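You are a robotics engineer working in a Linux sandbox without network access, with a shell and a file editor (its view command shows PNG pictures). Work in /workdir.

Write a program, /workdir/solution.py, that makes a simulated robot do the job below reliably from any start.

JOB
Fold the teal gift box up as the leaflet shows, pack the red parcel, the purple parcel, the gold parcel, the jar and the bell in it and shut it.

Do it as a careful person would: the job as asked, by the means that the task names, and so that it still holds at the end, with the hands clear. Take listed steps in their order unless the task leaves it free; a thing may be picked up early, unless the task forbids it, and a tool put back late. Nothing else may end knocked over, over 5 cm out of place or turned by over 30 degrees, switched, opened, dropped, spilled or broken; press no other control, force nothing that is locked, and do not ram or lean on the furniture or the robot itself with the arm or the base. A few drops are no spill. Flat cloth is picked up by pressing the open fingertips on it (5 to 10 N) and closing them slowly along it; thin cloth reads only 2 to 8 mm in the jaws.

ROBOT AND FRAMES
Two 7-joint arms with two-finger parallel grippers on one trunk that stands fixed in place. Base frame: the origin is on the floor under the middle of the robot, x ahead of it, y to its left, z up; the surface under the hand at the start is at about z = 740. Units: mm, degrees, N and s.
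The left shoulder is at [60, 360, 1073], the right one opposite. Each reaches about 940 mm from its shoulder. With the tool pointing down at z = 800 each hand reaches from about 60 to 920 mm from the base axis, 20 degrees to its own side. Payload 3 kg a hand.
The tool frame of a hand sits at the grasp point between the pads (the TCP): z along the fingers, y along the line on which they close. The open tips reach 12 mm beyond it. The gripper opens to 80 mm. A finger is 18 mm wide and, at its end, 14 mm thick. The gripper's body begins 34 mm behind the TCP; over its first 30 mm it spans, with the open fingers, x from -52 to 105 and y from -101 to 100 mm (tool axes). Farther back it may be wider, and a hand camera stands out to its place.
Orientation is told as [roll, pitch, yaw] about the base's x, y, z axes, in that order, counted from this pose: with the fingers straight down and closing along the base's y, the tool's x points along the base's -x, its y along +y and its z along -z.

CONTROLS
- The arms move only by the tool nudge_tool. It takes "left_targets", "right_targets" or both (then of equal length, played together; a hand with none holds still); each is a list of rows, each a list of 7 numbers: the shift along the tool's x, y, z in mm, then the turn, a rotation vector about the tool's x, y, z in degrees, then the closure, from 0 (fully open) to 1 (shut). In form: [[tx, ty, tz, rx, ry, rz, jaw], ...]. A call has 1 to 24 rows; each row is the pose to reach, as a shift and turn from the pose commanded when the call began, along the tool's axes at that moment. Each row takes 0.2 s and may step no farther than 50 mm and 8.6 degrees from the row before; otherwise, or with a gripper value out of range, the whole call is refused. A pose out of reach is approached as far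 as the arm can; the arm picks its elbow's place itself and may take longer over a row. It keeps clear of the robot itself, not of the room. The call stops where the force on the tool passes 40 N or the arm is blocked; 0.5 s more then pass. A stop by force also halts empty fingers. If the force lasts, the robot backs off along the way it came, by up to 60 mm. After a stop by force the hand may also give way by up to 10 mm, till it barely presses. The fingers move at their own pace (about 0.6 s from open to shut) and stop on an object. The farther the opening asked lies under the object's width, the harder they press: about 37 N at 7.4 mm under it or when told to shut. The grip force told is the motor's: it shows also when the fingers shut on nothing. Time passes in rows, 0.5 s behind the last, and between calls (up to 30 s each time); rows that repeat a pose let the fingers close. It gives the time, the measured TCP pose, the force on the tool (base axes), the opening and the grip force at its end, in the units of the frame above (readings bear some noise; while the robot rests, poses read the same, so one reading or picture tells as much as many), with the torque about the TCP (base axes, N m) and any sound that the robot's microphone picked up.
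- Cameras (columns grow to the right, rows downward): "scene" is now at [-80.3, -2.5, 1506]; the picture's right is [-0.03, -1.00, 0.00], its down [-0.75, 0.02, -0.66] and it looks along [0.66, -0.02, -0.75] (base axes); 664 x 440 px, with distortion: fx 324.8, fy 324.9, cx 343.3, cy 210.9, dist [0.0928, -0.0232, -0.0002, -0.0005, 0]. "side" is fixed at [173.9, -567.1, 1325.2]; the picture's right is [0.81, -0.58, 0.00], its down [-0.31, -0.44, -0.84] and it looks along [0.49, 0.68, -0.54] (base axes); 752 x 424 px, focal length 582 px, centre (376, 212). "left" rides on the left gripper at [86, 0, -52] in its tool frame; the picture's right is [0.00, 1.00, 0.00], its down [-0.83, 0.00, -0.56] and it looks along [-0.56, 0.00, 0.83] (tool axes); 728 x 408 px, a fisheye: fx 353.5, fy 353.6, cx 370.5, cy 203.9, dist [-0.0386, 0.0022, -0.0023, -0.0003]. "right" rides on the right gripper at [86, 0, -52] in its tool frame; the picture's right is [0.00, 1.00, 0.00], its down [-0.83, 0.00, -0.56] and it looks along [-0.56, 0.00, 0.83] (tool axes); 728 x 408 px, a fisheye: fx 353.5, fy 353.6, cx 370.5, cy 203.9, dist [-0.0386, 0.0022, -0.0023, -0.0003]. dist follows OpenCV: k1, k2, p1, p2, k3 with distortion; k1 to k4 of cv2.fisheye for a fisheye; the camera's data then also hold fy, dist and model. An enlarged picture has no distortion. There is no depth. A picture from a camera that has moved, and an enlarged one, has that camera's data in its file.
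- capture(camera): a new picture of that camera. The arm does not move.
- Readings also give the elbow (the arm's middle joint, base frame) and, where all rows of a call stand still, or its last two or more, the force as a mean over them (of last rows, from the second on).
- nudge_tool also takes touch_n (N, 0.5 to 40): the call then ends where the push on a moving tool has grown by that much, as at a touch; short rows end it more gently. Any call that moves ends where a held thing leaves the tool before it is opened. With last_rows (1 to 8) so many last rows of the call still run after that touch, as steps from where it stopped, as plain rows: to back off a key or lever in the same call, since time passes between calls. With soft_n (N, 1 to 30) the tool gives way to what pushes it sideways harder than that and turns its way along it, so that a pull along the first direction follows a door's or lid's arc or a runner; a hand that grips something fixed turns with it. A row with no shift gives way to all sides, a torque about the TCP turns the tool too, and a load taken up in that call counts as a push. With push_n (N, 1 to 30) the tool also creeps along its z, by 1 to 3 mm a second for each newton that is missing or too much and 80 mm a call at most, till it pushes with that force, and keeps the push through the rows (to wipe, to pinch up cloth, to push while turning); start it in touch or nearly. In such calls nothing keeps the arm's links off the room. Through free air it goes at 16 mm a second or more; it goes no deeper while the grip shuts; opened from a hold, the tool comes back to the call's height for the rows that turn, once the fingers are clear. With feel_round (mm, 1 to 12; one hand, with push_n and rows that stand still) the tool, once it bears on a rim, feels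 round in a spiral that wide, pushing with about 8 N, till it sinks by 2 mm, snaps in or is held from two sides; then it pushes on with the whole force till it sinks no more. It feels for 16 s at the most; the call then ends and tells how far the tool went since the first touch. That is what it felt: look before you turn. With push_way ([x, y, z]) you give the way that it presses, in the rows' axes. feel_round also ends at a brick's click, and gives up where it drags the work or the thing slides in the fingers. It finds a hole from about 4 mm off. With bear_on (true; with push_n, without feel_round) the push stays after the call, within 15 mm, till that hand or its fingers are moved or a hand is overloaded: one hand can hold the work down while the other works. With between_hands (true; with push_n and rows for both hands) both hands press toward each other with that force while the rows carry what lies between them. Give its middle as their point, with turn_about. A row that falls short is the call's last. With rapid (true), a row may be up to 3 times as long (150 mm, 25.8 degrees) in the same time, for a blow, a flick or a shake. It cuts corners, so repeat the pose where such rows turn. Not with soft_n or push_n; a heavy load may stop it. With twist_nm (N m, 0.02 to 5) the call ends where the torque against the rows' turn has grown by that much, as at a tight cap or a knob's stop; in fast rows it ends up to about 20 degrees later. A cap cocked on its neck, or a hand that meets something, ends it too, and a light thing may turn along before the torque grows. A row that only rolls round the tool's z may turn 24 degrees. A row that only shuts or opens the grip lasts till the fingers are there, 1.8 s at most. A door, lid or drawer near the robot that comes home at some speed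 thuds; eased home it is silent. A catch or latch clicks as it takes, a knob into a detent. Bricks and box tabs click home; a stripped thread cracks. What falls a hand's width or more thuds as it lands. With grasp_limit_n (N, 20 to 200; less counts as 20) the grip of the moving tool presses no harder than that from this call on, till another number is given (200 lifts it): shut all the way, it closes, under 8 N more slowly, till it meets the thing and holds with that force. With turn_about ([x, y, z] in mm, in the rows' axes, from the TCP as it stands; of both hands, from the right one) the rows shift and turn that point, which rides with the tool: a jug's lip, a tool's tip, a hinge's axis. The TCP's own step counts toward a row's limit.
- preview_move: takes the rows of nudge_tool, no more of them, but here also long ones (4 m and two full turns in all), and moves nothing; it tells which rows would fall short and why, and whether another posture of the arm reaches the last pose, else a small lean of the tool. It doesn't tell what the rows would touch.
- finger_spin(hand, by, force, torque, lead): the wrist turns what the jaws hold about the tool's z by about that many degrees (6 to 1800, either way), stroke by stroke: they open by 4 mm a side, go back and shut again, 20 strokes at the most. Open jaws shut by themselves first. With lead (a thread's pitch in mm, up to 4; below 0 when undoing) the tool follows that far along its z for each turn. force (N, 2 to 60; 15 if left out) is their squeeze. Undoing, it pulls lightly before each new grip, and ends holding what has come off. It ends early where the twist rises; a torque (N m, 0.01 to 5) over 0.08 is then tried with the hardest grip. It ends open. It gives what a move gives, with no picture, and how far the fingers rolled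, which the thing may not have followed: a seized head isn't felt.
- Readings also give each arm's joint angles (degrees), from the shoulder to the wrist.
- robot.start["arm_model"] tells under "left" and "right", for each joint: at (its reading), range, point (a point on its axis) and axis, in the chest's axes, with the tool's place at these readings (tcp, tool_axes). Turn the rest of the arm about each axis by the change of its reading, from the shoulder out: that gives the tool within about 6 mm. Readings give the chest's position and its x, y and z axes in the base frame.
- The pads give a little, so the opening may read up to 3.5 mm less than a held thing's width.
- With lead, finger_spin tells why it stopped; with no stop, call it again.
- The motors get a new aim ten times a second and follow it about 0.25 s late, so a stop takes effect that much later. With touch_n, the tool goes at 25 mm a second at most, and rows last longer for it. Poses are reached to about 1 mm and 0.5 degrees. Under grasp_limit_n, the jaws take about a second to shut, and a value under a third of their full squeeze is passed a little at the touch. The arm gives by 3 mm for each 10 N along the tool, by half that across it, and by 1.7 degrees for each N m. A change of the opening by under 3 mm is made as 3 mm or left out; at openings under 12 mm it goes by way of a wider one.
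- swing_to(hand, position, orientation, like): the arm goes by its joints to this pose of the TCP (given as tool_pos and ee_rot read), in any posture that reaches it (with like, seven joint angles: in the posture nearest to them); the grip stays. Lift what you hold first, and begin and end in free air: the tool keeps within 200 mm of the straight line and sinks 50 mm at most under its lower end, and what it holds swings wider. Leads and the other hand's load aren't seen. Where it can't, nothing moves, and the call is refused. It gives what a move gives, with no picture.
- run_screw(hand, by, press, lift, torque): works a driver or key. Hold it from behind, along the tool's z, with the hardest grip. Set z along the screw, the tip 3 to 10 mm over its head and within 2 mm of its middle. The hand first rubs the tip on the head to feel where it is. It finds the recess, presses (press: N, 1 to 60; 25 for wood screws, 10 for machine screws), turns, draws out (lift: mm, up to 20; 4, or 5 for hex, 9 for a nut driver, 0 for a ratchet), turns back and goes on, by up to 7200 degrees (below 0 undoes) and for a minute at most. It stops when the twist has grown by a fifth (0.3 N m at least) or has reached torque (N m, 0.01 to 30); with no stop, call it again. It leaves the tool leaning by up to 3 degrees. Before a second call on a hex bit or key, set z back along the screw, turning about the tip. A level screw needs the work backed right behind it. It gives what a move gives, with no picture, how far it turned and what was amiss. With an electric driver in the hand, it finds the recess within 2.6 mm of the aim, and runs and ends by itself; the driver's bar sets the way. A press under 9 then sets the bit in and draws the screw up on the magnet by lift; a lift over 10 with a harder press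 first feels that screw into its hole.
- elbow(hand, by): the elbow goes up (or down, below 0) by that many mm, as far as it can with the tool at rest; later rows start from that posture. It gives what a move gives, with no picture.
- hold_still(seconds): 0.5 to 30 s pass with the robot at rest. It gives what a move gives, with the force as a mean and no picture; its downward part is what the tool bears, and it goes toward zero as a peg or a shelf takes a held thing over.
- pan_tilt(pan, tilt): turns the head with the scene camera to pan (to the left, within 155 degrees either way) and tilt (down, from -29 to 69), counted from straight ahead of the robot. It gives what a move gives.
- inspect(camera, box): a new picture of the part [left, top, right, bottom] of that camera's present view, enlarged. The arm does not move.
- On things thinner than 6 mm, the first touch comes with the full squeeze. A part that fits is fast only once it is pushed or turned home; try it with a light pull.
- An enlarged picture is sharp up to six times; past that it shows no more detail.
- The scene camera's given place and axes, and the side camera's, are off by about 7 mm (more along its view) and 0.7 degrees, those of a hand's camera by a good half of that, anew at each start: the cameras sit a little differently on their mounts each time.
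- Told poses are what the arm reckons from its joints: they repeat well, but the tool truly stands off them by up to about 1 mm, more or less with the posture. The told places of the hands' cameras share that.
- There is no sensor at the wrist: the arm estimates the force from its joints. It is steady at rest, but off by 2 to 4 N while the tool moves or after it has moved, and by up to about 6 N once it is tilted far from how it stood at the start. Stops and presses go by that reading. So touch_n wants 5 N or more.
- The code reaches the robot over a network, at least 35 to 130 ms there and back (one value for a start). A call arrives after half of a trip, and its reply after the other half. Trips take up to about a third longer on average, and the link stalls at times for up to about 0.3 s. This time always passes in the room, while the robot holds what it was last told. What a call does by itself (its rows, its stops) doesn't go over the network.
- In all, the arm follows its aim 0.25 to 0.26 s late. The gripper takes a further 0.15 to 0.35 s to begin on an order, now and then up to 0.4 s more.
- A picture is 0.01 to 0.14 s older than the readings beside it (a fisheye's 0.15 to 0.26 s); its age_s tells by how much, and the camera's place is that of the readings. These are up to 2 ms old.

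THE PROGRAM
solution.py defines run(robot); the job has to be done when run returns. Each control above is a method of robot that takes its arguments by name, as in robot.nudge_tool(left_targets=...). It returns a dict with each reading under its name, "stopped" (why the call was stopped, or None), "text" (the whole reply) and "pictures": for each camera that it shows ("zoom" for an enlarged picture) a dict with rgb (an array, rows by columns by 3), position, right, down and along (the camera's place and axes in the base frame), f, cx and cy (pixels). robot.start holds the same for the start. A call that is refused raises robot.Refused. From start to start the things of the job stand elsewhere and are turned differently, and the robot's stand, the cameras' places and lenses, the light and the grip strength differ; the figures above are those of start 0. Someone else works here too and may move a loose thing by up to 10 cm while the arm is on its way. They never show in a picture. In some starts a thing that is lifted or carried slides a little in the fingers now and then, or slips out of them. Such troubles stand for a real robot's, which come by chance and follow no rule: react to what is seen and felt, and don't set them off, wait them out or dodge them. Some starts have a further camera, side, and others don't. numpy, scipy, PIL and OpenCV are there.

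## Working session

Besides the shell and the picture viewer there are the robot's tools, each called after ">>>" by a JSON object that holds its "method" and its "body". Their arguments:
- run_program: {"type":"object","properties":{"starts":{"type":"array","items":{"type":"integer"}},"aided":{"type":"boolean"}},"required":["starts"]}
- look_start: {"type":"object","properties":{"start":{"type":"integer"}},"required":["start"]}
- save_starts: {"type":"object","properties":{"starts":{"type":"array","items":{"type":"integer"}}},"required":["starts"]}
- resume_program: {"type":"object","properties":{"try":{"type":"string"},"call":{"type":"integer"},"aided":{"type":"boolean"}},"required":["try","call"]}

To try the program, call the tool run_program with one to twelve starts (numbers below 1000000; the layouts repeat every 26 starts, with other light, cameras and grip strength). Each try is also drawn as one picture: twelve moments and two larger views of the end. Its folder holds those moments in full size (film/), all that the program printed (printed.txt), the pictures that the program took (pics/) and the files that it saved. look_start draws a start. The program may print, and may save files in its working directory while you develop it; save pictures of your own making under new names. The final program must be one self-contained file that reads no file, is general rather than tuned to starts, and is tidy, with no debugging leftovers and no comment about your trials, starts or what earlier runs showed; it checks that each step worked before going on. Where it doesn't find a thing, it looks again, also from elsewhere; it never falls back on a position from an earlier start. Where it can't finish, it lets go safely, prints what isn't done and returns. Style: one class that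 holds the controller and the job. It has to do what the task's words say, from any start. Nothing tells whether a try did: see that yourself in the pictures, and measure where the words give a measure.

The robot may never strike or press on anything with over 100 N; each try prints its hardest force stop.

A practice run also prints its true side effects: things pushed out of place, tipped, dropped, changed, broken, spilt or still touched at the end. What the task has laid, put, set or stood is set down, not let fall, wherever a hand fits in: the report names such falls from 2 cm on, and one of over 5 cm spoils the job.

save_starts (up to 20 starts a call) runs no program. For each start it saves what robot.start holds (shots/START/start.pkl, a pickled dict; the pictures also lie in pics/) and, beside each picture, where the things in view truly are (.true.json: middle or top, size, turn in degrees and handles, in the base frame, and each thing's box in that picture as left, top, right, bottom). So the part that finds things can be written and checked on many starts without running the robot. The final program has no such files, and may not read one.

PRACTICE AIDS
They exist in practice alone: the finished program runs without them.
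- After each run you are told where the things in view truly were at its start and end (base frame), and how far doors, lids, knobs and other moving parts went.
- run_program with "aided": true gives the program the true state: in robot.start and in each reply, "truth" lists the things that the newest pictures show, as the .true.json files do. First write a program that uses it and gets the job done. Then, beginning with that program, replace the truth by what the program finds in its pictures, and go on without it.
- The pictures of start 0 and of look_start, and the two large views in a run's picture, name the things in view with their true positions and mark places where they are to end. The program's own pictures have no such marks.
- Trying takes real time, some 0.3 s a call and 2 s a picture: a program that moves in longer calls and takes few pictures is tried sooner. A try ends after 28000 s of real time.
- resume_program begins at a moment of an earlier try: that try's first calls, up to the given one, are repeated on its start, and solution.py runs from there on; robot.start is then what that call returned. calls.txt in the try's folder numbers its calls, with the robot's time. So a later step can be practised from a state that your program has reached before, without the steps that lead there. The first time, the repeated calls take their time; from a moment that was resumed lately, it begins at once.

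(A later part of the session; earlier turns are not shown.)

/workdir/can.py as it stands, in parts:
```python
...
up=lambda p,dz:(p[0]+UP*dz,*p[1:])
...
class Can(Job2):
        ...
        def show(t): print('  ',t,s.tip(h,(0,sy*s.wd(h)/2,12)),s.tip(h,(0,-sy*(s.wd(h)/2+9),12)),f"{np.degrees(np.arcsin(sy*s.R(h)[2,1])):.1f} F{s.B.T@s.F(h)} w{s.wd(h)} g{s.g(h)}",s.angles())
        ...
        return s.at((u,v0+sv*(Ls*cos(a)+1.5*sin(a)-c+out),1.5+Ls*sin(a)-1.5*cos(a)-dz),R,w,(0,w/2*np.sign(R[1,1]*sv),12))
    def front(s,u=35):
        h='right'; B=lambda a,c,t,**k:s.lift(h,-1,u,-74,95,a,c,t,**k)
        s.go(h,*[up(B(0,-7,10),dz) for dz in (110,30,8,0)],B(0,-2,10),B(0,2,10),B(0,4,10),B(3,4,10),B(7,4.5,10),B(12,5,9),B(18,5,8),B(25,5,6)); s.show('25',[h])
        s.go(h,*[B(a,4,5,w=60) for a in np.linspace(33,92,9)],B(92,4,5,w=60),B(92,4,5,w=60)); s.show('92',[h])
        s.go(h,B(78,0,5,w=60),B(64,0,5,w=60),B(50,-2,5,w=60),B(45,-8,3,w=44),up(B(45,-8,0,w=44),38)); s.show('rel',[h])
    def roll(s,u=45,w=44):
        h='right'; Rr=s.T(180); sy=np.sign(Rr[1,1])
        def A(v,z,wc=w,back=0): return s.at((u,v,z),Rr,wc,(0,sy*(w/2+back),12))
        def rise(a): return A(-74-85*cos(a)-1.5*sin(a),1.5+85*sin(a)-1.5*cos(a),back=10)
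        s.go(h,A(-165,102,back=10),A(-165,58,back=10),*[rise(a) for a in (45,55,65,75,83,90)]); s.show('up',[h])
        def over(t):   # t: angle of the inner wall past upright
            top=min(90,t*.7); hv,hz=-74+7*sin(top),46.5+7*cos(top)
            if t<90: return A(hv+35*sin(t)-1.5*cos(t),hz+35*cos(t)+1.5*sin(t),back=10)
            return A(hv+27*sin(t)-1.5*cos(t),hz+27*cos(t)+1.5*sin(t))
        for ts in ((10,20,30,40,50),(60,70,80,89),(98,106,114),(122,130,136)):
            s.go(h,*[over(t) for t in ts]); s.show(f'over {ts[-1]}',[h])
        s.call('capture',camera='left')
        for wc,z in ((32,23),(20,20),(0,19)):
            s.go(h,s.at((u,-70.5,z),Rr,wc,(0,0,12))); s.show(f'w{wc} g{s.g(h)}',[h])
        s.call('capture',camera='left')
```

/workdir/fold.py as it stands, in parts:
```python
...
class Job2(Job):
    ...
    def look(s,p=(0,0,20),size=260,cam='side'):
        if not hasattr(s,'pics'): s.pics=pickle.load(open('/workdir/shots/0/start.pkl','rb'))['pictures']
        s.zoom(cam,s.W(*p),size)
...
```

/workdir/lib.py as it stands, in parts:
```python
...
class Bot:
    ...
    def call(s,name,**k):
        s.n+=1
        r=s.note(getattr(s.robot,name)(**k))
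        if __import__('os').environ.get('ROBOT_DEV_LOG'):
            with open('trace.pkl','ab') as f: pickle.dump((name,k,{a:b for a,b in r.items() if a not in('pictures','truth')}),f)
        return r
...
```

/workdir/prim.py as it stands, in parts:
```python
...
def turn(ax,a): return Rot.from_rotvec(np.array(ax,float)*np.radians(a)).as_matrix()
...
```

View /workdir/view/leaf1.png

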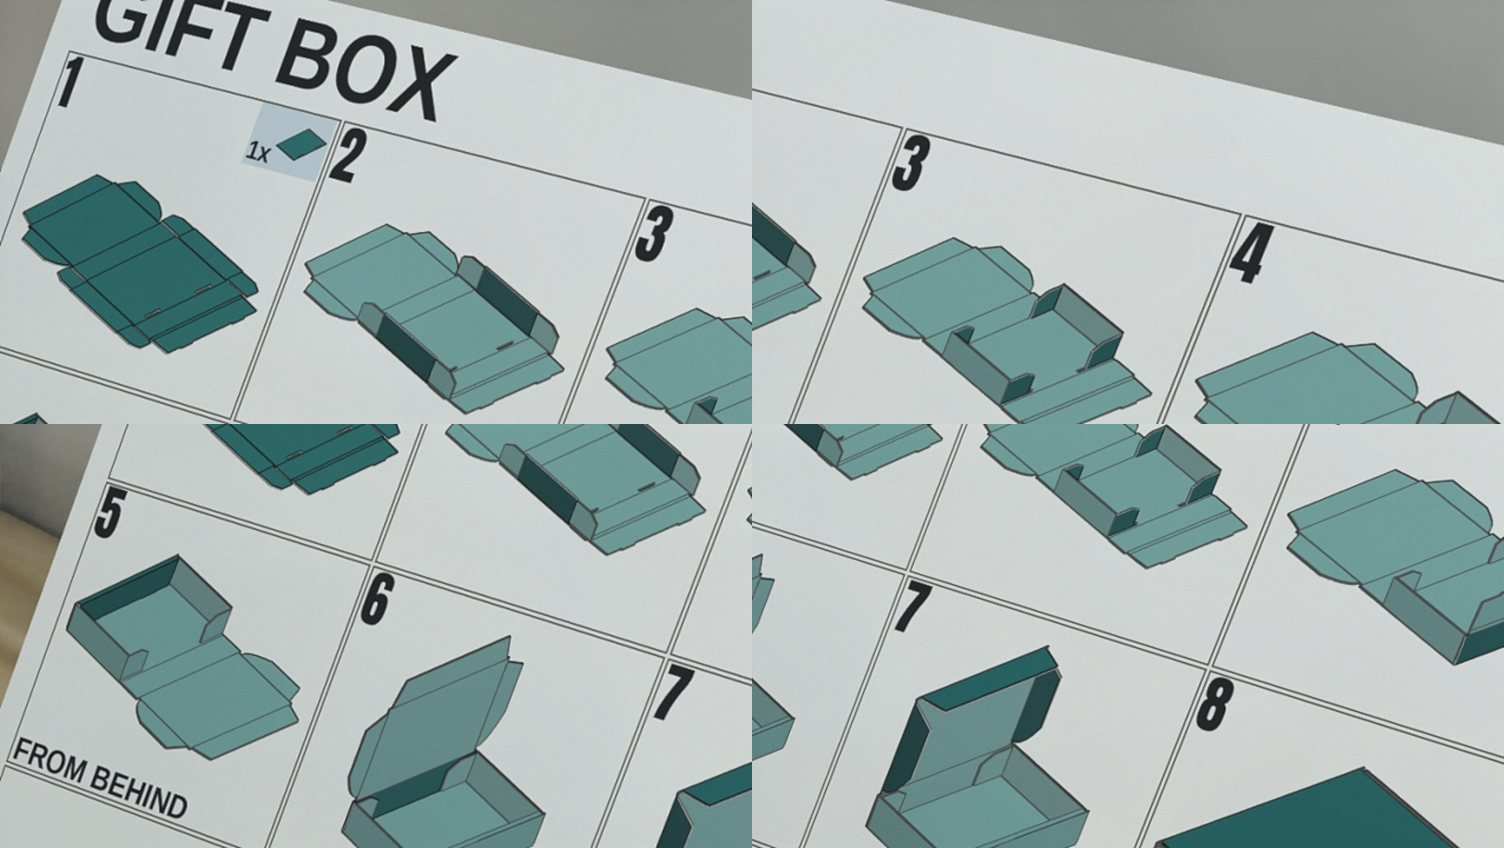

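View /workdir/runs/034_start0/film/10_148s.png

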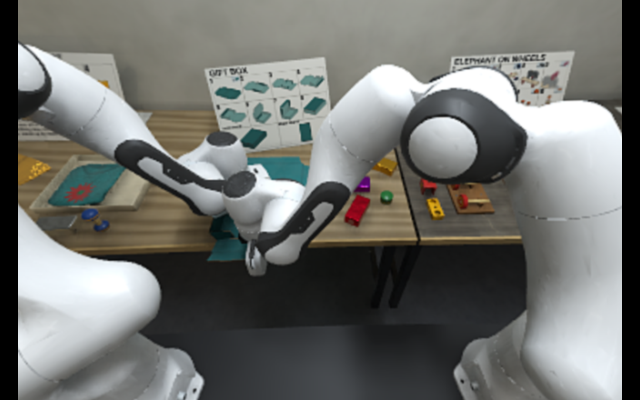

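```bash
cd /workdir; ./m 1 '*' 2 750; ls runs/034_start0/pics
```

```text
/workdir/runs/034_start0 4
090_left.json
090_left.png
094_left.json
094_left.png
095_zoom.json
095_zoom.png
```

View /workdir/view/m.png

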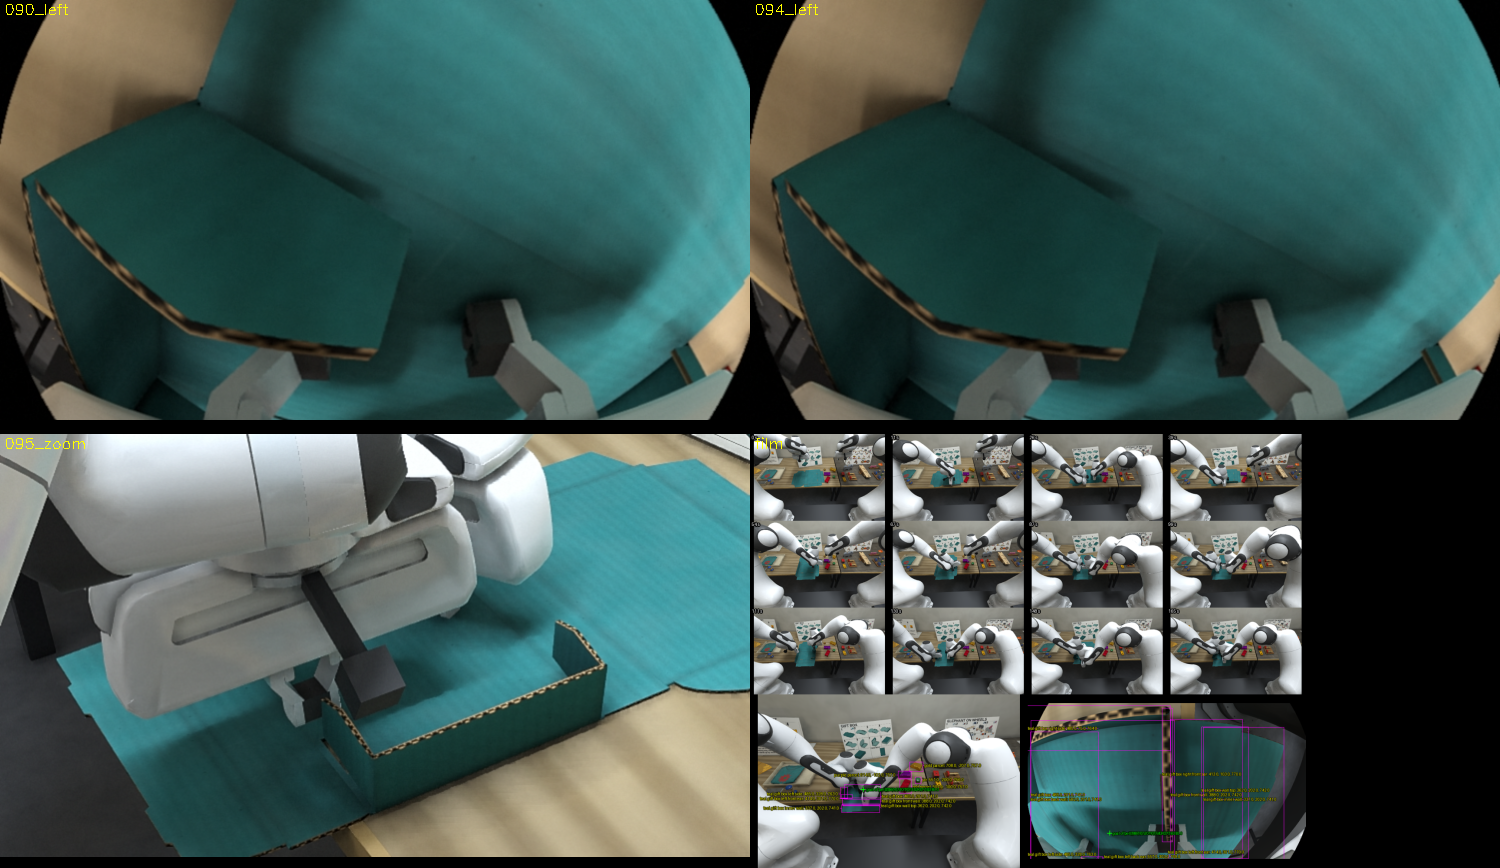

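```bash
cd /workdir; python - <<'E'
import re
s=open('can.py').read()
i=s.index("    def front(s,u=35):"); j=s.index("    def roll(")
s=s[:i]+'''    def front(s,u=60,t=22):
        h='right'; R=turn((1,0,0),t)@s.T(180); sy=np.sign(R[1,1])
        ledge=lambda v,z:s.at((u,v,z),R,80,(0,-sy*40,-6))
        def B(a,out=0):
            if a<68: return ledge(-74-87*cos(a)-(1.5+out)*sin(a),1.5+87*sin(a)-(1.5+out)*cos(a))
            return s.at((u,-74-70*cos(a)-(1.5+out)*sin(a),1.5+70*sin(a)-(1.5+out)*cos(a)),R,80,(0,-sy*40,12))
        s.go(h,ledge(-186,110),ledge(-186,20),ledge(-186,-4),ledge(-174,-4),ledge(-162,-4),*[B(a) for a in (3,8,15,23,31,39)]); s.show('39',[h])
        s.go(h,*[B(a) for a in (48,57,66,75,84,92,97,97,97)]); s.show('97',[h])
        s.go(h,B(84),B(70),B(58),B(48),B(45,8),up(B(45,8),10),ledge(-170,90),ledge(-185,125)); s.show('rel',[h])
'''+s[j:]
s=s.replace("def roll(s,u=45,w=44)","def roll(s,u=55,w=44)")
open('can.py','w').write(s)
E
```

```text
(no output)
```

>>> {"method": "resume_program", "body": {"try": "033_start0", "call": 55, "aided": true}}

```text
start 0: the program ran to its end; ended at 161 s after 11 calls; force stops 1, the hardest at 47 N; side effects: wish box is still touched; wish box inner is still touched; picture: runs/035_start0/film.png
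truly, at the start (base frame, mm): teal gift box middle [568.0, 123.0, 741.0], turned 4.0 degrees; red parcel middle [501.0, -100.0, 757.0], turned 152.0 degrees; teal gift box inside top [568.0, 125.0, 743.0], turned 4.0 degrees; purple parcel middle [614.0, -102.0, 757.0], turned -93.0 degrees; gold parcel middle [708.0, -207.0, 757.0], turned -125.0 degrees; jar middle [551.0, -200.0, 756.0], turned 7.0 degrees; bell middle [725.0, -69.0, 757.0], turned 180.0 degrees; teal gift box right back ear middle [705.0, 229.0, 741.0], turned to 0.0 degrees (shut 90.0, open 0.0); red saddle middle [598.0, -345.0, 760.0], turned -5.0 degrees; teal gift box back wall middle [561.0, 220.0, 741.0], turned to -0.0 degrees (shut 90.0, open 0.0); teal gift box right lid wing middle [688.0, 323.0, 741.0], turned to 0.0 degrees (shut 90.0, open 0.0); teal gift box lid middle [555.0, 311.0, 741.0], turned to 0.0 degrees (shut 90.0, open 0.0); teal gift box right side middle [712.0, 133.0, 741.0], turned to 0.0 degrees (shut 90.0, open 0.0); wooden elephant middle [714.0, -452.0, 791.0], turned -86.0 degrees; red wheel with axle middle [598.0, -470.0, 768.0], turned -69.0 degrees; yellow seat middle [503.0, -345.0, 751.0], turned 3.0 degrees
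truly, at the end (base frame, mm): teal gift box middle [488.0, 202.0, 741.0], turned -90.0 degrees; red parcel middle [501.0, -100.0, 757.0], turned 152.0 degrees; teal gift box inside top [489.0, 202.0, 743.0], turned -90.0 degrees; purple parcel middle [614.0, -102.0, 757.0], turned -93.0 degrees; gold parcel middle [708.0, -207.0, 757.0], turned -125.0 degrees; jar middle [551.0, -200.0, 756.0], turned 7.0 degrees; bell middle [725.0, -69.0, 757.0], turned 180.0 degrees; teal gift box wall top middle [423.0, 202.0, 788.0], turned to 55.9 degrees (shut 90.0, open 0.0); teal gift box inner wall middle [447.0, 202.0, 795.0], turned to 10.8 degrees (shut 90.0, open 0.0); teal gift box right front ear middle [435.0, 96.0, 769.0], turned to 129.1 degrees (shut 90.0, open 0.0); teal gift box left back ear middle [559.0, 306.0, 770.0], turned to 88.3 degrees (shut 90.0, open 0.0); teal gift box front wall middle [417.0, 202.0, 764.0], turned to 97.6 degrees (shut 90.0, open 0.0); teal gift box back wall middle [584.0, 202.0, 741.0], turned to 0.0 degrees (shut 90.0, open 0.0); teal gift box left side middle [487.0, 330.0, 763.0], turned to 73.5 degrees (shut 90.0, open 0.0); teal gift box left front ear middle [435.0, 308.0, 769.0], turned to 128.4 degrees (shut 90.0, open 0.0); teal gift box right side middle [488.0, 75.0, 763.0], turned to 74.5 degrees (shut 90.0, open 0.0)
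truly, parts that move: teal gift box right back ear turns from 90 (shut) to 0 (open) degrees: 0 at the start, 0 to 89.2 on the way, 89.2 at the end; teal gift box back wall turns from 90 (shut) to 0 (open) degrees: -0 at the start, -0 to 0.2 on the way, 0 at the end; teal gift box right lid wing turns from 90 (shut) to 0 (open) degrees: 0 at the start, 0 to 0 on the way, 0 at the end; teal gift box lid turns from 90 (shut) to 0 (open) degrees: 0 at the start, 0 to 0 on the way, -0 at the end; teal gift box right side turns from 90 (shut) to 0 (open) degrees: 0 at the start, 0 to 77.6 on the way, 74.5 at the end; teal gift box left front ear turns from 90 (shut) to 0 (open) degrees: 88.7 at the start, 88.7 to 141.2 on the way, 128.4 at the end; teal gift box right front ear turns from 90 (shut) to 0 (open) degrees: 88.8 at the start, 88.8 to 148.2 on the way, 129.1 at the end; teal gift box front wall turns from 90 (shut) to 0 (open) degrees: 0.1 at the start, 0.1 to 102.6 on the way, 97.6 at the end
```

```bash
cd /workdir; ./p; ./m 1 '*' 2 750
```

```text
16:06:16
/workdir/runs/035_start0/
#3 hold: l [-51.4  33.9  15.4] F[-4.9 -6.  23.9] w40.3 j[39, -58, 26, -96] || LBE=88.3 LS=75.9 LFE=88.7 RFE=88.8 RBE=89.2 box[483.0, 202.0, 741.0] y-91.0 t0
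#4 39: r [  60.4 -103.3   64.4] F[ 0.8 -3.  -4.4] w80.1 j[12, -58, 30, 18] || IW=5.9 WT=7.2 FW=32.3 RS=73.9 box[483.0, 202.0, 741.0] y-90.0 t0
#5 97: r [ 60.1 -34.4  98.1] F[ 2.9 -5.4  0.1] w80.1 j[14, -51, 32, 6] || IW=4.7 WT=5.9 RFE=97.3 FW=92.3 LFE=98.4 box[484.0, 201.0, 741.0] y-90.0 t0
#6 rel: r [  60.3 -145.3  133.9] F[ 2.3  1.  -1.1] w80.1 j[18, -49, 35, 14] || IW=1.4 LFE=88.7 WT=1.4 RFE=88.9 FW=44.7 box[484.0, 201.0, 741.0] y-90.0 t0
#7 up: r [  55.3 -107.5   98.7] F[-2.7 -2.6 -4.2] w43.7 j[27, -23, 37, -16] || IW=2.9 WT=3.7 RFE=90.2 FW=90.1 LFE=90.2 box[484.0, 201.0, 741.0] y-90.0 t0
#8 over 50: r [ 55.4 -76.   91. ] F[ 2.5 -3.8  3.9] w43.7 j[26, -24, 38, -18] || IW=12.3 WT=14.8 LS=70.1 FW=102.6 RFE=148.2 LFE=141.2 RS=72.1 box[484.0, 201.0, 741.0] y-90.0 t0
#9 over 89: r [ 55.3 -64.1  72.9] F[ 9.1 -7.4 15.6] w43.1 j[25, -27, 37, -17] || WT=47.5 IW=13.4 RFE=126.9 FW=99.1 LFE=127.2 RS=70.3 box[484.0, 201.0, 741.0] y-90.0 t0
#10 over 114: r [ 54.9 -62.8  67. ] F[ 13.8 -11.1  31.5] w42.8 j[24, -28, 36, -15] || WT=55.1 RFE=132.0 LS=73.9 LFE=132.0 RS=74.0 box[484.0, 201.0, 741.0] y-90.0 t0
  stopped: stopped in row 2 (right hand): the force on the tool passed its limit at 47 N (the readings are from after the stop)
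#11 ABORT: l [-51.9  35.8  16. ] F[-3.1  0.6  5.7] w40.6 j[40, -57, 27, -100] | r [ 54.2 -60.9  69.8] F[ 1.  -1.9  3.5] w44.0 j[23, -29, 35, -14] || IW=10.8 RFE=129.8 FW=97.7 LFE=128.4 box[488.0, 202.0, 741.0] y-90.0 t0
/workdir/runs/035_start0 1
```

```bash
cd /workdir; python - <<'E'
s=open('can.py').read()
j=s.index("    def roll(")
s=s[:j]+'''    def roll(s,u=55,w=36):
        h='right'; Rr=s.T(180); sy=np.sign(Rr[1,1])
        def A(v,z,wc=w,back=10): return s.at((u,v,z),Rr,wc,(0,sy*(wc/2+back),12))
        def rise(a): return A(-74-86*cos(a)-1.5*sin(a),1.5+86*sin(a)-1.5*cos(a))
        s.go(h,A(-165,102),A(-165,58),*[rise(a) for a in (45,55,65,75,83,90)]); s.show('up',[h])
        for pts in (((-66,87),(-56,86),(-47,84),(-40,81)),((-35,77),(-32,73),(-31,69)),((-35,67),(-39,66),(-39,64)),((-38,60),(-37,55)),((-36,50),(-36,45)),((-35,40),(-32,34)),((-30,28),(-30,20))):
            s.go(h,*[A(*p) for p in pts]); s.show(f'over {pts[-1]}',[h])
        s.look((0,-70,20),120)
        for wc,z in ((28,17),(20,14),(12,12)):
            s.go(h,A(-76+wc,z,wc,0)); s.show(f'w{wc} g{s.g(h)}',[h])
        s.go(h,s.at((u,-70.5,12),Rr,0,(0,0,12))); s.show(f'shut g{s.g(h)}',[h])
        s.go(h,s.at((u,-70.5,12),Rr,30,(0,0,12)),s.at((u,-70.5,12),Rr,30,(0,0,12))); s.show(f'open',[h])
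'''
open('can.py','w').write(s)
E
```

```text
(no output)
```

>>> {"method": "resume_program", "body": {"try": "033_start0", "call": 55, "aided": true}}

```text
start 0: the program ran to its end; ended at 163 s after 13 calls; force stops 1, the hardest at 46 N; side effects: wish box is still touched; wish box inner is still touched; picture: runs/036_start0/film.png
truly, at the start (base frame, mm): teal gift box middle [568.0, 123.0, 741.0], turned 4.0 degrees; red parcel middle [501.0, -100.0, 757.0], turned 152.0 degrees; teal gift box inside top [568.0, 125.0, 743.0], turned 4.0 degrees; purple parcel middle [614.0, -102.0, 757.0], turned -93.0 degrees; gold parcel middle [708.0, -207.0, 757.0], turned -125.0 degrees; jar middle [551.0, -200.0, 756.0], turned 7.0 degrees; bell middle [725.0, -69.0, 757.0], turned 180.0 degrees; teal gift box right back ear middle [705.0, 229.0, 741.0], turned to 0.0 degrees (shut 90.0, open 0.0); red saddle middle [598.0, -345.0, 760.0], turned -5.0 degrees; teal gift box back wall middle [561.0, 220.0, 741.0], turned to -0.0 degrees (shut 90.0, open 0.0); teal gift box right lid wing middle [688.0, 323.0, 741.0], turned to 0.0 degrees (shut 90.0, open 0.0); teal gift box lid middle [555.0, 311.0, 741.0], turned to 0.0 degrees (shut 90.0, open 0.0); teal gift box right side middle [712.0, 133.0, 741.0], turned to 0.0 degrees (shut 90.0, open 0.0); wooden elephant middle [714.0, -452.0, 791.0], turned -86.0 degrees; red wheel with axle middle [598.0, -470.0, 768.0], turned -69.0 degrees; yellow seat middle [503.0, -345.0, 751.0], turned 3.0 degrees
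truly, at the end (base frame, mm): teal gift box middle [488.0, 202.0, 741.0], turned -90.0 degrees; red parcel middle [501.0, -100.0, 757.0], turned 152.0 degrees; teal gift box inside top [489.0, 202.0, 743.0], turned -90.0 degrees; purple parcel middle [614.0, -102.0, 757.0], turned -93.0 degrees; gold parcel middle [708.0, -207.0, 757.0], turned -125.0 degrees; jar middle [551.0, -200.0, 756.0], turned 7.0 degrees; bell middle [725.0, -69.0, 757.0], turned 180.0 degrees; teal gift box wall top middle [422.0, 202.0, 788.0], turned to 58.1 degrees (shut 90.0, open 0.0); teal gift box inner wall middle [447.0, 202.0, 795.0], turned to 9.6 degrees (shut 90.0, open 0.0); teal gift box left back ear middle [559.0, 305.0, 770.0], turned to 88.3 degrees (shut 90.0, open 0.0); teal gift box right front ear middle [437.0, 95.0, 768.0], turned to 132.6 degrees (shut 90.0, open 0.0); teal gift box front wall middle [416.0, 202.0, 764.0], turned to 97.0 degrees (shut 90.0, open 0.0); teal gift box back wall middle [585.0, 202.0, 741.0], turned to 0.0 degrees (shut 90.0, open 0.0); teal gift box left side middle [487.0, 329.0, 763.0], turned to 74.8 degrees (shut 90.0, open 0.0); teal gift box left front ear middle [434.0, 307.0, 769.0], turned to 127.2 degrees (shut 90.0, open 0.0); teal gift box right side middle [488.0, 75.0, 764.0], turned to 76.7 degrees (shut 90.0, open 0.0)
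truly, parts that move: teal gift box right back ear turns from 90 (shut) to 0 (open) degrees: 0 at the start, 0 to 89.2 on the way, 89.2 at the end; teal gift box back wall turns from 90 (shut) to 0 (open) degrees: -0 at the start, -0 to 0.2 on the way, 0 at the end; teal gift box right lid wing turns from 90 (shut) to 0 (open) degrees: 0 at the start, 0 to 0 on the way, 0 at the end; teal gift box lid turns from 90 (shut) to 0 (open) degrees: 0 at the start, 0 to 0 on the way, -0 at the end; teal gift box right side turns from 90 (shut) to 0 (open) degrees: 0 at the start, 0 to 77.6 on the way, 76.7 at the end; teal gift box left front ear turns from 90 (shut) to 0 (open) degrees: 88.7 at the start, 88.7 to 148 on the way, 127.2 at the end; teal gift box right front ear turns from 90 (shut) to 0 (open) degrees: 88.8 at the start, 88.8 to 150 on the way, 132.6 at the end; teal gift box front wall turns from 90 (shut) to 0 (open) degrees: 0.1 at the start, 0.1 to 105 on the way, 97 at the end
```

```bash
cd /workdir; ./p; ./m 1 '*' 2 750
```

```text
16:11:34
/workdir/runs/036_start0/
#3 hold: l [-51.4  33.9  15.4] F[-4.9 -6.  23.9] w40.3 j[39, -58, 26, -96] || LBE=88.3 LS=75.9 LFE=88.7 RFE=88.8 RBE=89.2 box[483.0, 202.0, 741.0] y-91.0 t0
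#4 39: r [  60.4 -103.3   64.4] F[ 0.8 -3.  -4.4] w80.1 j[12, -58, 30, 18] || IW=5.9 WT=7.2 FW=32.3 RS=73.9 box[483.0, 202.0, 741.0] y-90.0 t0
#5 97: r [ 60.1 -35.2  98.2] F[ 2.6 -4.8  0.2] w80.1 j[14, -51, 32, 6] || IW=4.7 WT=5.9 RFE=94.4 FW=91.6 LFE=95.1 box[484.0, 201.0, 741.0] y-90.0 t0
#6 rel: r [  60.7 -145.7  134.7] F[ 2.3  0.9 -1.3] w80.1 j[18, -49, 35, 14] || IW=1.4 LFE=88.7 WT=1.4 RFE=88.9 FW=44.5 box[484.0, 201.0, 741.0] y-90.0 t0
#7 up: r [  54.9 -103.6   99.9] F[-3.1 -2.9 -3.9] w35.3 j[27, -23, 38, -16] || IW=3.0 WT=3.7 FW=89.6 LFE=89.5 box[484.0, 201.0, 741.0] y-90.0 t0
#8 over (-40, 81): r [ 55.  -70.6  93.2] F[ 0.6 -6.9 -2.1] w34.7 j[26, -23, 39, -19] || IW=10.7 WT=13.3 LS=70.1 FW=103.2 RFE=149.8 LFE=144.0 RS=71.7 box[485.0, 201.0, 741.0] y-90.0 t0
#9 over (-31, 69): r [ 55.1 -59.7  84.1] F[ 2.7 -7.4  3.5] w34.7 j[25, -24, 39, -19] || IW=12.7 WT=26.2 FW=105.0 LS=68.4 LFE=148.0 RS=69.0 box[485.0, 201.0, 741.0] y-90.0 t0
#10 over (-39, 64): r [ 54.  -64.7  81.1] F[0.4 1.6 6.2] w35.8 j[26, -26, 38, -17] || IW=11.9 WT=27.3 RFE=143.7 LS=67.1 LFE=142.5 RS=67.6 box[485.0, 201.0, 741.0] y-90.0 t0
#11 over (-37, 55): r [ 54.1 -63.1  75.7] F[ 2.9 -3.3 14.1] w35.3 j[25, -27, 37, -17] || WT=40.1 RFE=128.9 FW=101.2 LS=66.3 LFE=128.0 RS=66.8 box[485.0, 201.0, 741.0] y-90.0 t0
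#12 over (-36, 45): r [ 54.1 -62.7  67.6] F[ 3.6 -5.4 17.2] w35.0 j[25, -28, 36, -16] || WT=57.5 FW=97.1 LS=73.7 LFE=130.5 RS=74.7 box[485.0, 201.0, 741.0] y-90.0 t0
  stopped: stopped in row 2 (right hand): the force on the tool passed its limit at 46 N (the readings are from after the stop)
#13 ABORT: l [-51.4  36.1  15.7] F[-1.6  1.5  4.3] w40.3 j[39, -57, 27, -99] | r [ 53.  -60.3  69.2] F[ 1.6 -1.3  5.3] w35.3 j[24, -29, 36, -15] || IW=9.6 RFE=133.1 LS=74.8 LFE=127.2 RS=76.7 box[488.0, 202.0, 741.0] y-90.0 t0
/workdir/runs/036_start0 1
```

```bash
cd /workdir; python - <<'E'
s=open('can.py').read()
i=s.index("    def front(s,")
s=s[:i]+'''    def front(s,u=42,t=22):
        h='right'; Rt=lambda t:turn((1,0,0),t)@s.T(180); R=Rt(t); sy=np.sign(R[1,1])
        ledge=lambda v,z:s.at((u,v,z),R,80,(0,-sy*40,-6))
        def B(a,out=0):
            if a<68: return ledge(-74-87*cos(a)-(1.5+out)*sin(a),1.5+87*sin(a)-(1.5+out)*cos(a))
            return s.at((u,-74-70*cos(a)-(1.5+out)*sin(a),1.5+70*sin(a)-(1.5+out)*cos(a)),R,80,(0,-sy*40,12))
        s.go(h,ledge(-186,110),ledge(-186,20),ledge(-186,-4),ledge(-174,-4),ledge(-162,-4),*[B(a) for a in (3,8,15,23,31,39,48,57,66,75,84,92,96,96)]); s.show('96',[h])
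        d=lambda a:V(0,-cos(a),sin(a))
        def G(f,c,w=0): return s.at(V(u,-74,1.5)+45*d(f)+7*d(f+.55*c)+29*d(f+c),Rt(90-f-c),w)
        s.go(h,B(82),B(72),(B(72)[0]*.6+G(68,0)[0]*.4,None,1),(B(72)[0]*.3+G(68,0)[0]*.7,None,1),G(68,0),G(68,0),G(68,0)); s.show('pinch',[h])
        s.go(h,*[G(f,c) for f,c in ((64,11),(58,24),(50,38),(42,52),(34,66),(26,80),(18,92),(10,100))]); s.show('curl',[h])
        s.call('hold_still',seconds=1.5)
        s.go(h,*[G(f,c) for f,c in ((18,90),(28,78),(38,66),(48,56),(48,48))]); s.show('back',[h])
        s.go(h,G(48,48,40)); s.go(h,up(G(48,48,40),35)); s.show('rel',[h])
    def roll(s,u=48,w=37):
        h='right'; Rt=lambda t:turn((1,0,0),t)@s.T(180); sy=np.sign(Rt(0)[1,1]); d=lambda a:V(0,-cos(a),sin(a))
        def A(f,c,r,t,back,out=0,wc=w):
            top=min(90,.55*c)
            return s.at(V(u,-74,1.5)+45*d(f)+7*d(f+top)+r*d(f+c)+(1.5+out)*d(f+c-90),Rt(t),wc,(0,sy*(wc/2+back),12))
        f0=s.ang('front wall'); c0=s.ang('wall top')+s.ang('inner wall')
        s.go(h,up(A(f0,c0,33,15,10,16),40),A(f0,c0,33,15,10,16),A(f0,c0,34,15,10,4),*[A(f,c,35,20,10) for f,c in ((f0+8,c0+5),(50,62),(60,64),(70,67),(80,70))]); s.show('80',[h])
        for pts in (((86,74,27,20,0),(88,82,27,20,0)),((89,90,27,20,0),(90,100,27,17,0)),((90,112,28,12,0),(90,124,31,6,0),(90,135,36,0,0))):
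            s.go(h,*[A(*p) for p in pts]); s.show(f'over {pts[-1]}',[h])
        s.look((0,-70,20),120)
        for wc,z in ((28,17),(20,14),(12,12)):
            s.go(h,s.at((u,-76+wc/2,z),Rt(0),wc,(0,0,12))); s.show(f'w{wc} g{s.g(h)}',[h])
        s.go(h,s.at((u,-70.5,12),Rt(0),0,(0,0,12))); s.show(f'shut g{s.g(h)}',[h])
        s.go(h,s.at((u,-70.5,12),Rt(0),30,(0,0,12))); s.show(f'open',[h])
'''
open('can.py','w').write(s)
E
```

```text
(no output)
```

>>> {"method": "resume_program", "body": {"try": "033_start0", "call": 55, "aided": true}}

```text
start 0: the program ran to its end; ended at 166 s after 14 calls; force stops 1, the hardest at 59 N; side effects: wish box is still touched; wish box inner is still touched; picture: runs/037_start0/film.png
truly, at the start (base frame, mm): teal gift box middle [568.0, 123.0, 741.0], turned 4.0 degrees; red parcel middle [501.0, -100.0, 757.0], turned 152.0 degrees; teal gift box inside top [568.0, 125.0, 743.0], turned 4.0 degrees; purple parcel middle [614.0, -102.0, 757.0], turned -93.0 degrees; gold parcel middle [708.0, -207.0, 757.0], turned -125.0 degrees; jar middle [551.0, -200.0, 756.0], turned 7.0 degrees; bell middle [725.0, -69.0, 757.0], turned 180.0 degrees; teal gift box right back ear middle [705.0, 229.0, 741.0], turned to 0.0 degrees (shut 90.0, open 0.0); red saddle middle [598.0, -345.0, 760.0], turned -5.0 degrees; teal gift box back wall middle [561.0, 220.0, 741.0], turned to -0.0 degrees (shut 90.0, open 0.0); teal gift box right lid wing middle [688.0, 323.0, 741.0], turned to 0.0 degrees (shut 90.0, open 0.0); teal gift box lid middle [555.0, 311.0, 741.0], turned to 0.0 degrees (shut 90.0, open 0.0); teal gift box right side middle [712.0, 133.0, 741.0], turned to 0.0 degrees (shut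 90.0, open 0.0); wooden elephant middle [714.0, -452.0, 791.0], turned -86.0 degrees; red wheel with axle middle [598.0, -470.0, 768.0], turned -69.0 degrees; yellow seat middle [503.0, -345.0, 751.0], turned 3.0 degrees
truly, at the end (base frame, mm): teal gift box middle [489.0, 202.0, 741.0], turned -90.0 degrees; red parcel middle [501.0, -100.0, 757.0], turned 152.0 degrees; teal gift box inside top [491.0, 202.0, 743.0], turned -90.0 degrees; purple parcel middle [614.0, -102.0, 757.0], turned -93.0 degrees; gold parcel middle [708.0, -207.0, 757.0], turned -125.0 degrees; jar middle [551.0, -200.0, 756.0], turned 7.0 degrees; bell middle [725.0, -69.0, 757.0], turned 180.0 degrees; teal gift box wall top middle [417.0, 203.0, 790.0], turned to 8.4 degrees (shut 90.0, open 0.0); teal gift box inner wall middle [440.0, 203.0, 796.0], turned to 73.1 degrees (shut 90.0, open 0.0); teal gift box front wall middle [416.0, 203.0, 764.0], turned to 91.9 degrees (shut 90.0, open 0.0); teal gift box right front ear middle [422.0, 103.0, 770.0], turned to 98.1 degrees (shut 90.0, open 0.0); teal gift box left back ear middle [561.0, 304.0, 769.0], turned to 88.2 degrees (shut 90.0, open 0.0); teal gift box left side middle [490.0, 329.0, 764.0], turned to 76.9 degrees (shut 90.0, open 0.0); teal gift box back wall middle [586.0, 202.0, 741.0], turned to 0.0 degrees (shut 90.0, open 0.0); teal gift box left front ear middle [422.0, 302.0, 770.0], turned to 97.2 degrees (shut 90.0, open 0.0); teal gift box right side middle [488.0, 76.0, 764.0], turned to 76.7 degrees (shut 90.0, open 0.0)
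truly, parts that move: teal gift box right back ear turns from 90 (shut) to 0 (open) degrees: 0 at the start, 0 to 89.2 on the way, 89.2 at the end; teal gift box back wall turns from 90 (shut) to 0 (open) degrees: -0 at the start, -0 to 0.1 on the way, 0 at the end; teal gift box right lid wing turns from 90 (shut) to 0 (open) degrees: 0 at the start, 0 to 0 on the way, 0 at the end; teal gift box lid turns from 90 (shut) to 0 (open) degrees: 0 at the start, 0 to 0 on the way, -0 at the end; teal gift box right side turns from 90 (shut) to 0 (open) degrees: 0 at the start, 0 to 77.6 on the way, 76.7 at the end; teal gift box left front ear turns from 90 (shut) to 0 (open) degrees: 88.7 at the start, 88.7 to 112 on the way, 97.2 at the end; teal gift box right front ear turns from 90 (shut) to 0 (open) degrees: 88.8 at the start, 88.8 to 119.7 on the way, 98.1 at the end; teal gift box front wall turns from 90 (shut) to 0 (open) degrees: 0.1 at the start, 0.1 to 95.4 on the way, 91.9 at the end
```

```bash
cd /workdir; ./p; ./m 1 '*' 2 750
```

```text
16:15:07
/workdir/runs/037_start0/
#3 hold: l [-51.3  34.3  15.4] F[-4.5 -5.7 23.4] w40.3 j[39, -59, 26, -95] || LBE=88.3 LS=75.9 LFE=88.7 RFE=88.8 RBE=89.2 box[483.0, 202.0, 741.0] y-91.0 t0
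#4 96: r [ 41.7 -36.3  98.1] F[ 0.5 -5.  -0.5] w80.1 j[14, -50, 33, 6] || IW=4.7 WT=5.9 FW=91.5 RFE=95.2 LFE=94.5 RS=77.5 box[483.0, 202.0, 741.0] y-91.0 t0
#5 pinch: r [  41.7 -104.6   77.2] F[ 1.2 -0.5 -0.2] w2.5 j[13, -54, 32, 15] || IW=0.3 WT=0.7 FW=67.0 RFE=88.9 LFE=88.7 box[483.0, 201.0, 741.0] y-91.0 t0
#6 curl: r [  41.9 -112.2   46.2] F[-0.2 -2.1  3.5] w2.5 j[38, -16, 49, -25] || IW=81.0 WT=11.8 FW=16.7 box[483.0, 201.0, 741.0] y-91.0 t0
#8 back: r [  41.9 -103.3   71.4] F[-0.8 -0.  -3. ] w2.5 j[33, -24, 41, -16] || IW=44.7 WT=2.2 FW=49.5 box[483.0, 201.0, 741.0] y-91.0 t0
#10 rel: r [  41.8 -103.8  105.9] F[-0.3  0.3 -2.2] w39.5 j[35, -22, 44, -17] || IW=43.2 WT=1.4 FW=42.0 box[483.0, 201.0, 741.0] y-91.0 t0
#11 80: r [ 46.9 -81.   73.3] F[ 0.2 -1.7  0.4] w36.4 j[16, -54, 32, 12] || WT=5.0 IW=59.3 FW=85.4 box[483.0, 201.0, 741.0] y-91.0 t0
#12 over (88, 82, 27, 20, 0): r [ 46.8 -67.4  64.5] F[ 0.1 -4.1  4.1] w36.4 j[15, -54, 32, 11] || WT=8.0 IW=66.8 FW=93.9 RFE=108.3 LFE=105.8 box[483.0, 201.0, 741.0] y-91.0 t0
#13 over (90, 100, 27, 17, 0): r [ 47.  -64.6  61.5] F[ 7.7 -7.9 14.1] w36.1 j[17, -51, 31, 7] || WT=11.0 IW=71.0 FW=95.4 RFE=119.7 LFE=112.0 RS=76.7 box[483.0, 201.0, 741.0] y-91.0 t0
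  stopped: stopped in row 3 (right hand): the force on the tool passed its limit at 59 N (the readings are from after the stop)
#14 ABORT: l [-51.8  35.8  15.7] F[-2.8  2.3  5.1] w40.3 j[39, -59, 26, -96] | r [ 45.9 -59.7  66.6] F[-0.1 -0.1  2.3] w36.7 j[24, -41, 34, -3] || WT=8.5 IW=73.1 FW=92.2 RFE=98.5 LS=76.9 LFE=98.7 box[489.0, 202.0, 741.0] y-90.0 t0
/workdir/runs/037_start0 1
```

```bash
cd /workdir; cat runs/024*/log.txt 2>/dev/null | cut -c1-250 | tail -32; cat runs/033*/log.txt | cut -c1-220 | grep -A3 -E "45:"
```

```text
#1 top 95: l [90.7 53.1 47.2] F[ 3.8 -0.6  3.6] w60.5 || FW=0.6 RS=90.8 LS=1.0 box[564.0, 126.0, 741.0] y4.0 t0
#2 rel after 0: l [129.2  52.8  24.5] F[1.5 1.1 1.7] w59.9 || FW=0.6 RS=44.5 LS=1.0 box[564.0, 126.0, 741.0] y4.0 t0
#3 top 95: l [90.1 52.6 46.8] F[ 4.1 -1.6  2.8] w60.5 || FW=0.6 RS=92.0 LS=1.0 box[564.0, 126.0, 741.0] y4.0 t0
#5 rel after 2: l [129.2  52.7  24.6] F[1.2 1.1 0.9] w59.9 || FW=0.6 RS=50.8 LS=1.0 box[564.0, 126.0, 741.0] y4.0 t0
#6 top 95: l [90.3 52.5 46.5] F[ 4.7 -0.7  1.2] w60.5 || FW=0.6 RS=91.7 LS=1.0 box[565.0, 126.0, 741.0] y4.0 t0
#8 rel after 5: l [128.7  52.6  24.3] F[ 2.3 -0.1  0.9] w59.9 || FW=0.6 RS=52.8 LS=1.0 box[565.0, 126.0, 741.0] y4.0 t0
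#9 top 95: l [90.1 52.7 46.8] F[5.2 1.6 0.7] w60.5 || FW=0.6 RS=92.1 LS=1.0 box[565.0, 126.0, 741.0] y4.0 t0
#11 rel after 10: l [128.9  52.7  24.2] F[ 3.8  0.9 -0.3] w59.9 || FW=0.6 RS=53.3 LS=1.0 box[565.0, 126.0, 741.0] y4.0 t0
#12 top 95: l [90.  52.8 46.2] F[5.1 1.1 0.9] w60.2 || FW=0.6 RS=92.1 LS=1.0 box[565.0, 126.0, 741.0] y4.0 t0
#14 rel after 30: l [128.7  52.8  24.3] F[2.6 0.4 0.8] w59.9 || RS=53.4 LS=0.9 box[565.0, 126.0, 741.0] y5.0 t0
#15 top 95: l [89.9 52.1 46.6] F[5.  1.  3.3] w60.5 || RS=92.4 LS=0.9 box[565.0, 126.0, 741.0] y5.0 t0
#17 rel after 30: l [128.8  52.3  25. ] F[-0.3  0.2 -0.4] w59.9 || RS=53.7 LS=0.9 box[565.0, 126.0, 741.0] y5.0 t0
#18 top 95: l [90.3 52.1 46.7] F[ 3.6 -0.2  2.8] w60.5 || RS=91.5 LS=0.9 box[565.0, 126.0, 741.0] y5.0 t0
#21 rel after 60: l [129.   52.6  24.6] F[ 0.8 -0.2  1.6] w59.9 || RS=53.7 LS=0.8 box[564.0, 127.0, 741.0] y5.0 t0
#22 top 135: l [68.2 52.3 38.9] F[ 4.7 -1.5  2.8] w60.5 || RS=133.5 LS=0.8 box[564.0, 127.0, 741.0] y5.0 t0
#23 rel after 0: l [121.6  52.8  34.2] F[ 1.4  0.2 -0.2] w59.9 || RS=67.5 LS=0.8 box[564.0, 127.0, 742.0] y5.0 t0
#24 top 135: l [68.  52.7 38.5] F[ 5.2 -1.   0.1] w60.5 || RS=133.9 LS=0.8 box[564.0, 127.0, 741.0] y5.0 t0
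#26 rel after 3: l [121.1  52.9  34.2] F[ 0.5 -0.8  2.7] w59.9 || RS=77.1 LS=0.8 box[564.0, 127.0, 742.0] y5.0 t0
#27 top 135: l [67.8 52.7 38.2] F[ 4.3 -0.9  2.3] w60.5 || RS=134.2 LS=0.8 box[564.0, 127.0, 741.0] y5.0 t0
#29 rel after 10: l [120.7  52.4  34. ] F[ 2.1 -1.2  1.6] w59.9 || RS=79.7 LS=0.8 box[564.0, 127.0, 741.0] y5.0 t0
#30 top 135: l [67.8 52.4 38. ] F[ 3.  -1.8  3.7] w60.5 || RS=134.5 LS=0.8 box[564.0, 127.0, 741.0] y5.0 t0
#32 rel after 30: l [121.   52.5  34. ] F[-0.5  0.1  0.4] w59.9 || RS=80.0 RBE=-0.6 LS=0.8 RFE=-0.6 box[564.0, 127.0, 741.0] y5.0 t0
#33 top 135: l [67.7 52.6 38.2] F[ 2.5 -0.3  4.5] w60.2 || RBE=-0.6 RS=133.9 LS=0.8 RFE=-0.6 box[564.0, 127.0, 741.0] y6.0 t0
#35 rel after 30: l [120.6  52.5  33.4] F[ 1.8 -0.1 -0.1] w59.9 || RS=80.0 RBE=-0.6 LS=0.8 RFE=-0.6 box[563.0, 127.0, 741.0] y6.0 t0
#36 later: l [120.9  52.7  34.1] F[ 0.7  1.  -0.3] w59.9 | r [-28.2 -60.3  16.8] F[ 0.2 -0.4 14.9] w9.5 || RS=80.0 RBE=-0.6 LS=0.7 RFE=-0.6 box[564.0, 127.0, 741.0] y6.0 t0
#9 45: l [-127.7   54.    35.9] F[-4.5 -0.4 -1.3] w50.4 j[25, -37, 6, -35] || LS=39.8 box[578.0, 125.0, 742.0] y4.0 t0
#10 top: l [-84.1  54.2  37.7] F[-1.1 -0.   5.5] w20.4 j[32, -34, 7, -43] || LBE=-0.7 LS=134.7 LFE=-0.8 box[580.0, 124.0, 741.0] y2.0 t0
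#12 rel: l [-128.5   54.4  118.5] F[-0.2  0.   0.6] w20.2 j[71, -15, 13, -54] || LBE=-1.4 LS=77.4 LFE=-1.4 box[580.0, 124.0, 741.0] y2.0 t0
#15 pinch: l [-122.5   45.1   36.2] F[ 0.4 -0.6  3.5] w2.5 j[33, -47, 19, -27] || LS=90.0 LBE=-1.4 LFE=-1.3 box[577.0, 123.0, 741.0] y2.0 t0
--
#32 45: r [128.3 -35.8  37.2] F[ 6.  -0.5 -3.2] w51.0 j[2, -20, 17, 65] || RS=43.0 LS=77.2 LBE=-1.3 LFE=-1.3 box[482.0, 201.0, 741.0] y-91.0 t0
#33 top: r [ 85.9 -36.3  39. ] F[8.5 1.2 5.2] w20.4 j[-1, -22, 19, 72] || RS=138.1 RFE=-5.7 LS=77.2 LBE=-1.3 RBE=-5.7 LFE=-1.3 box[482.0, 202.0, 741.0] y-91.0 t0
#35 rel: r [128.8 -37.9 118.6] F[-0.8 -0.6 -1.1] w19.6 j[0, -20, 23, 66] || LS=77.2 RS=80.1 LBE=-1.3 LFE=-1.3 box[482.0, 202.0, 741.0] y-91.0 t0
#36 115: r [125.1 -66.8  35.8] F[ 0.  -1.1 -2.6] w55.7 j[7, -9, 25, 58] || RFE=117.0 RS=87.6 LS=77.1 LBE=-1.3 LFE=-1.3 box[482.0, 202.0, 741.0] y-91.0 t0
```

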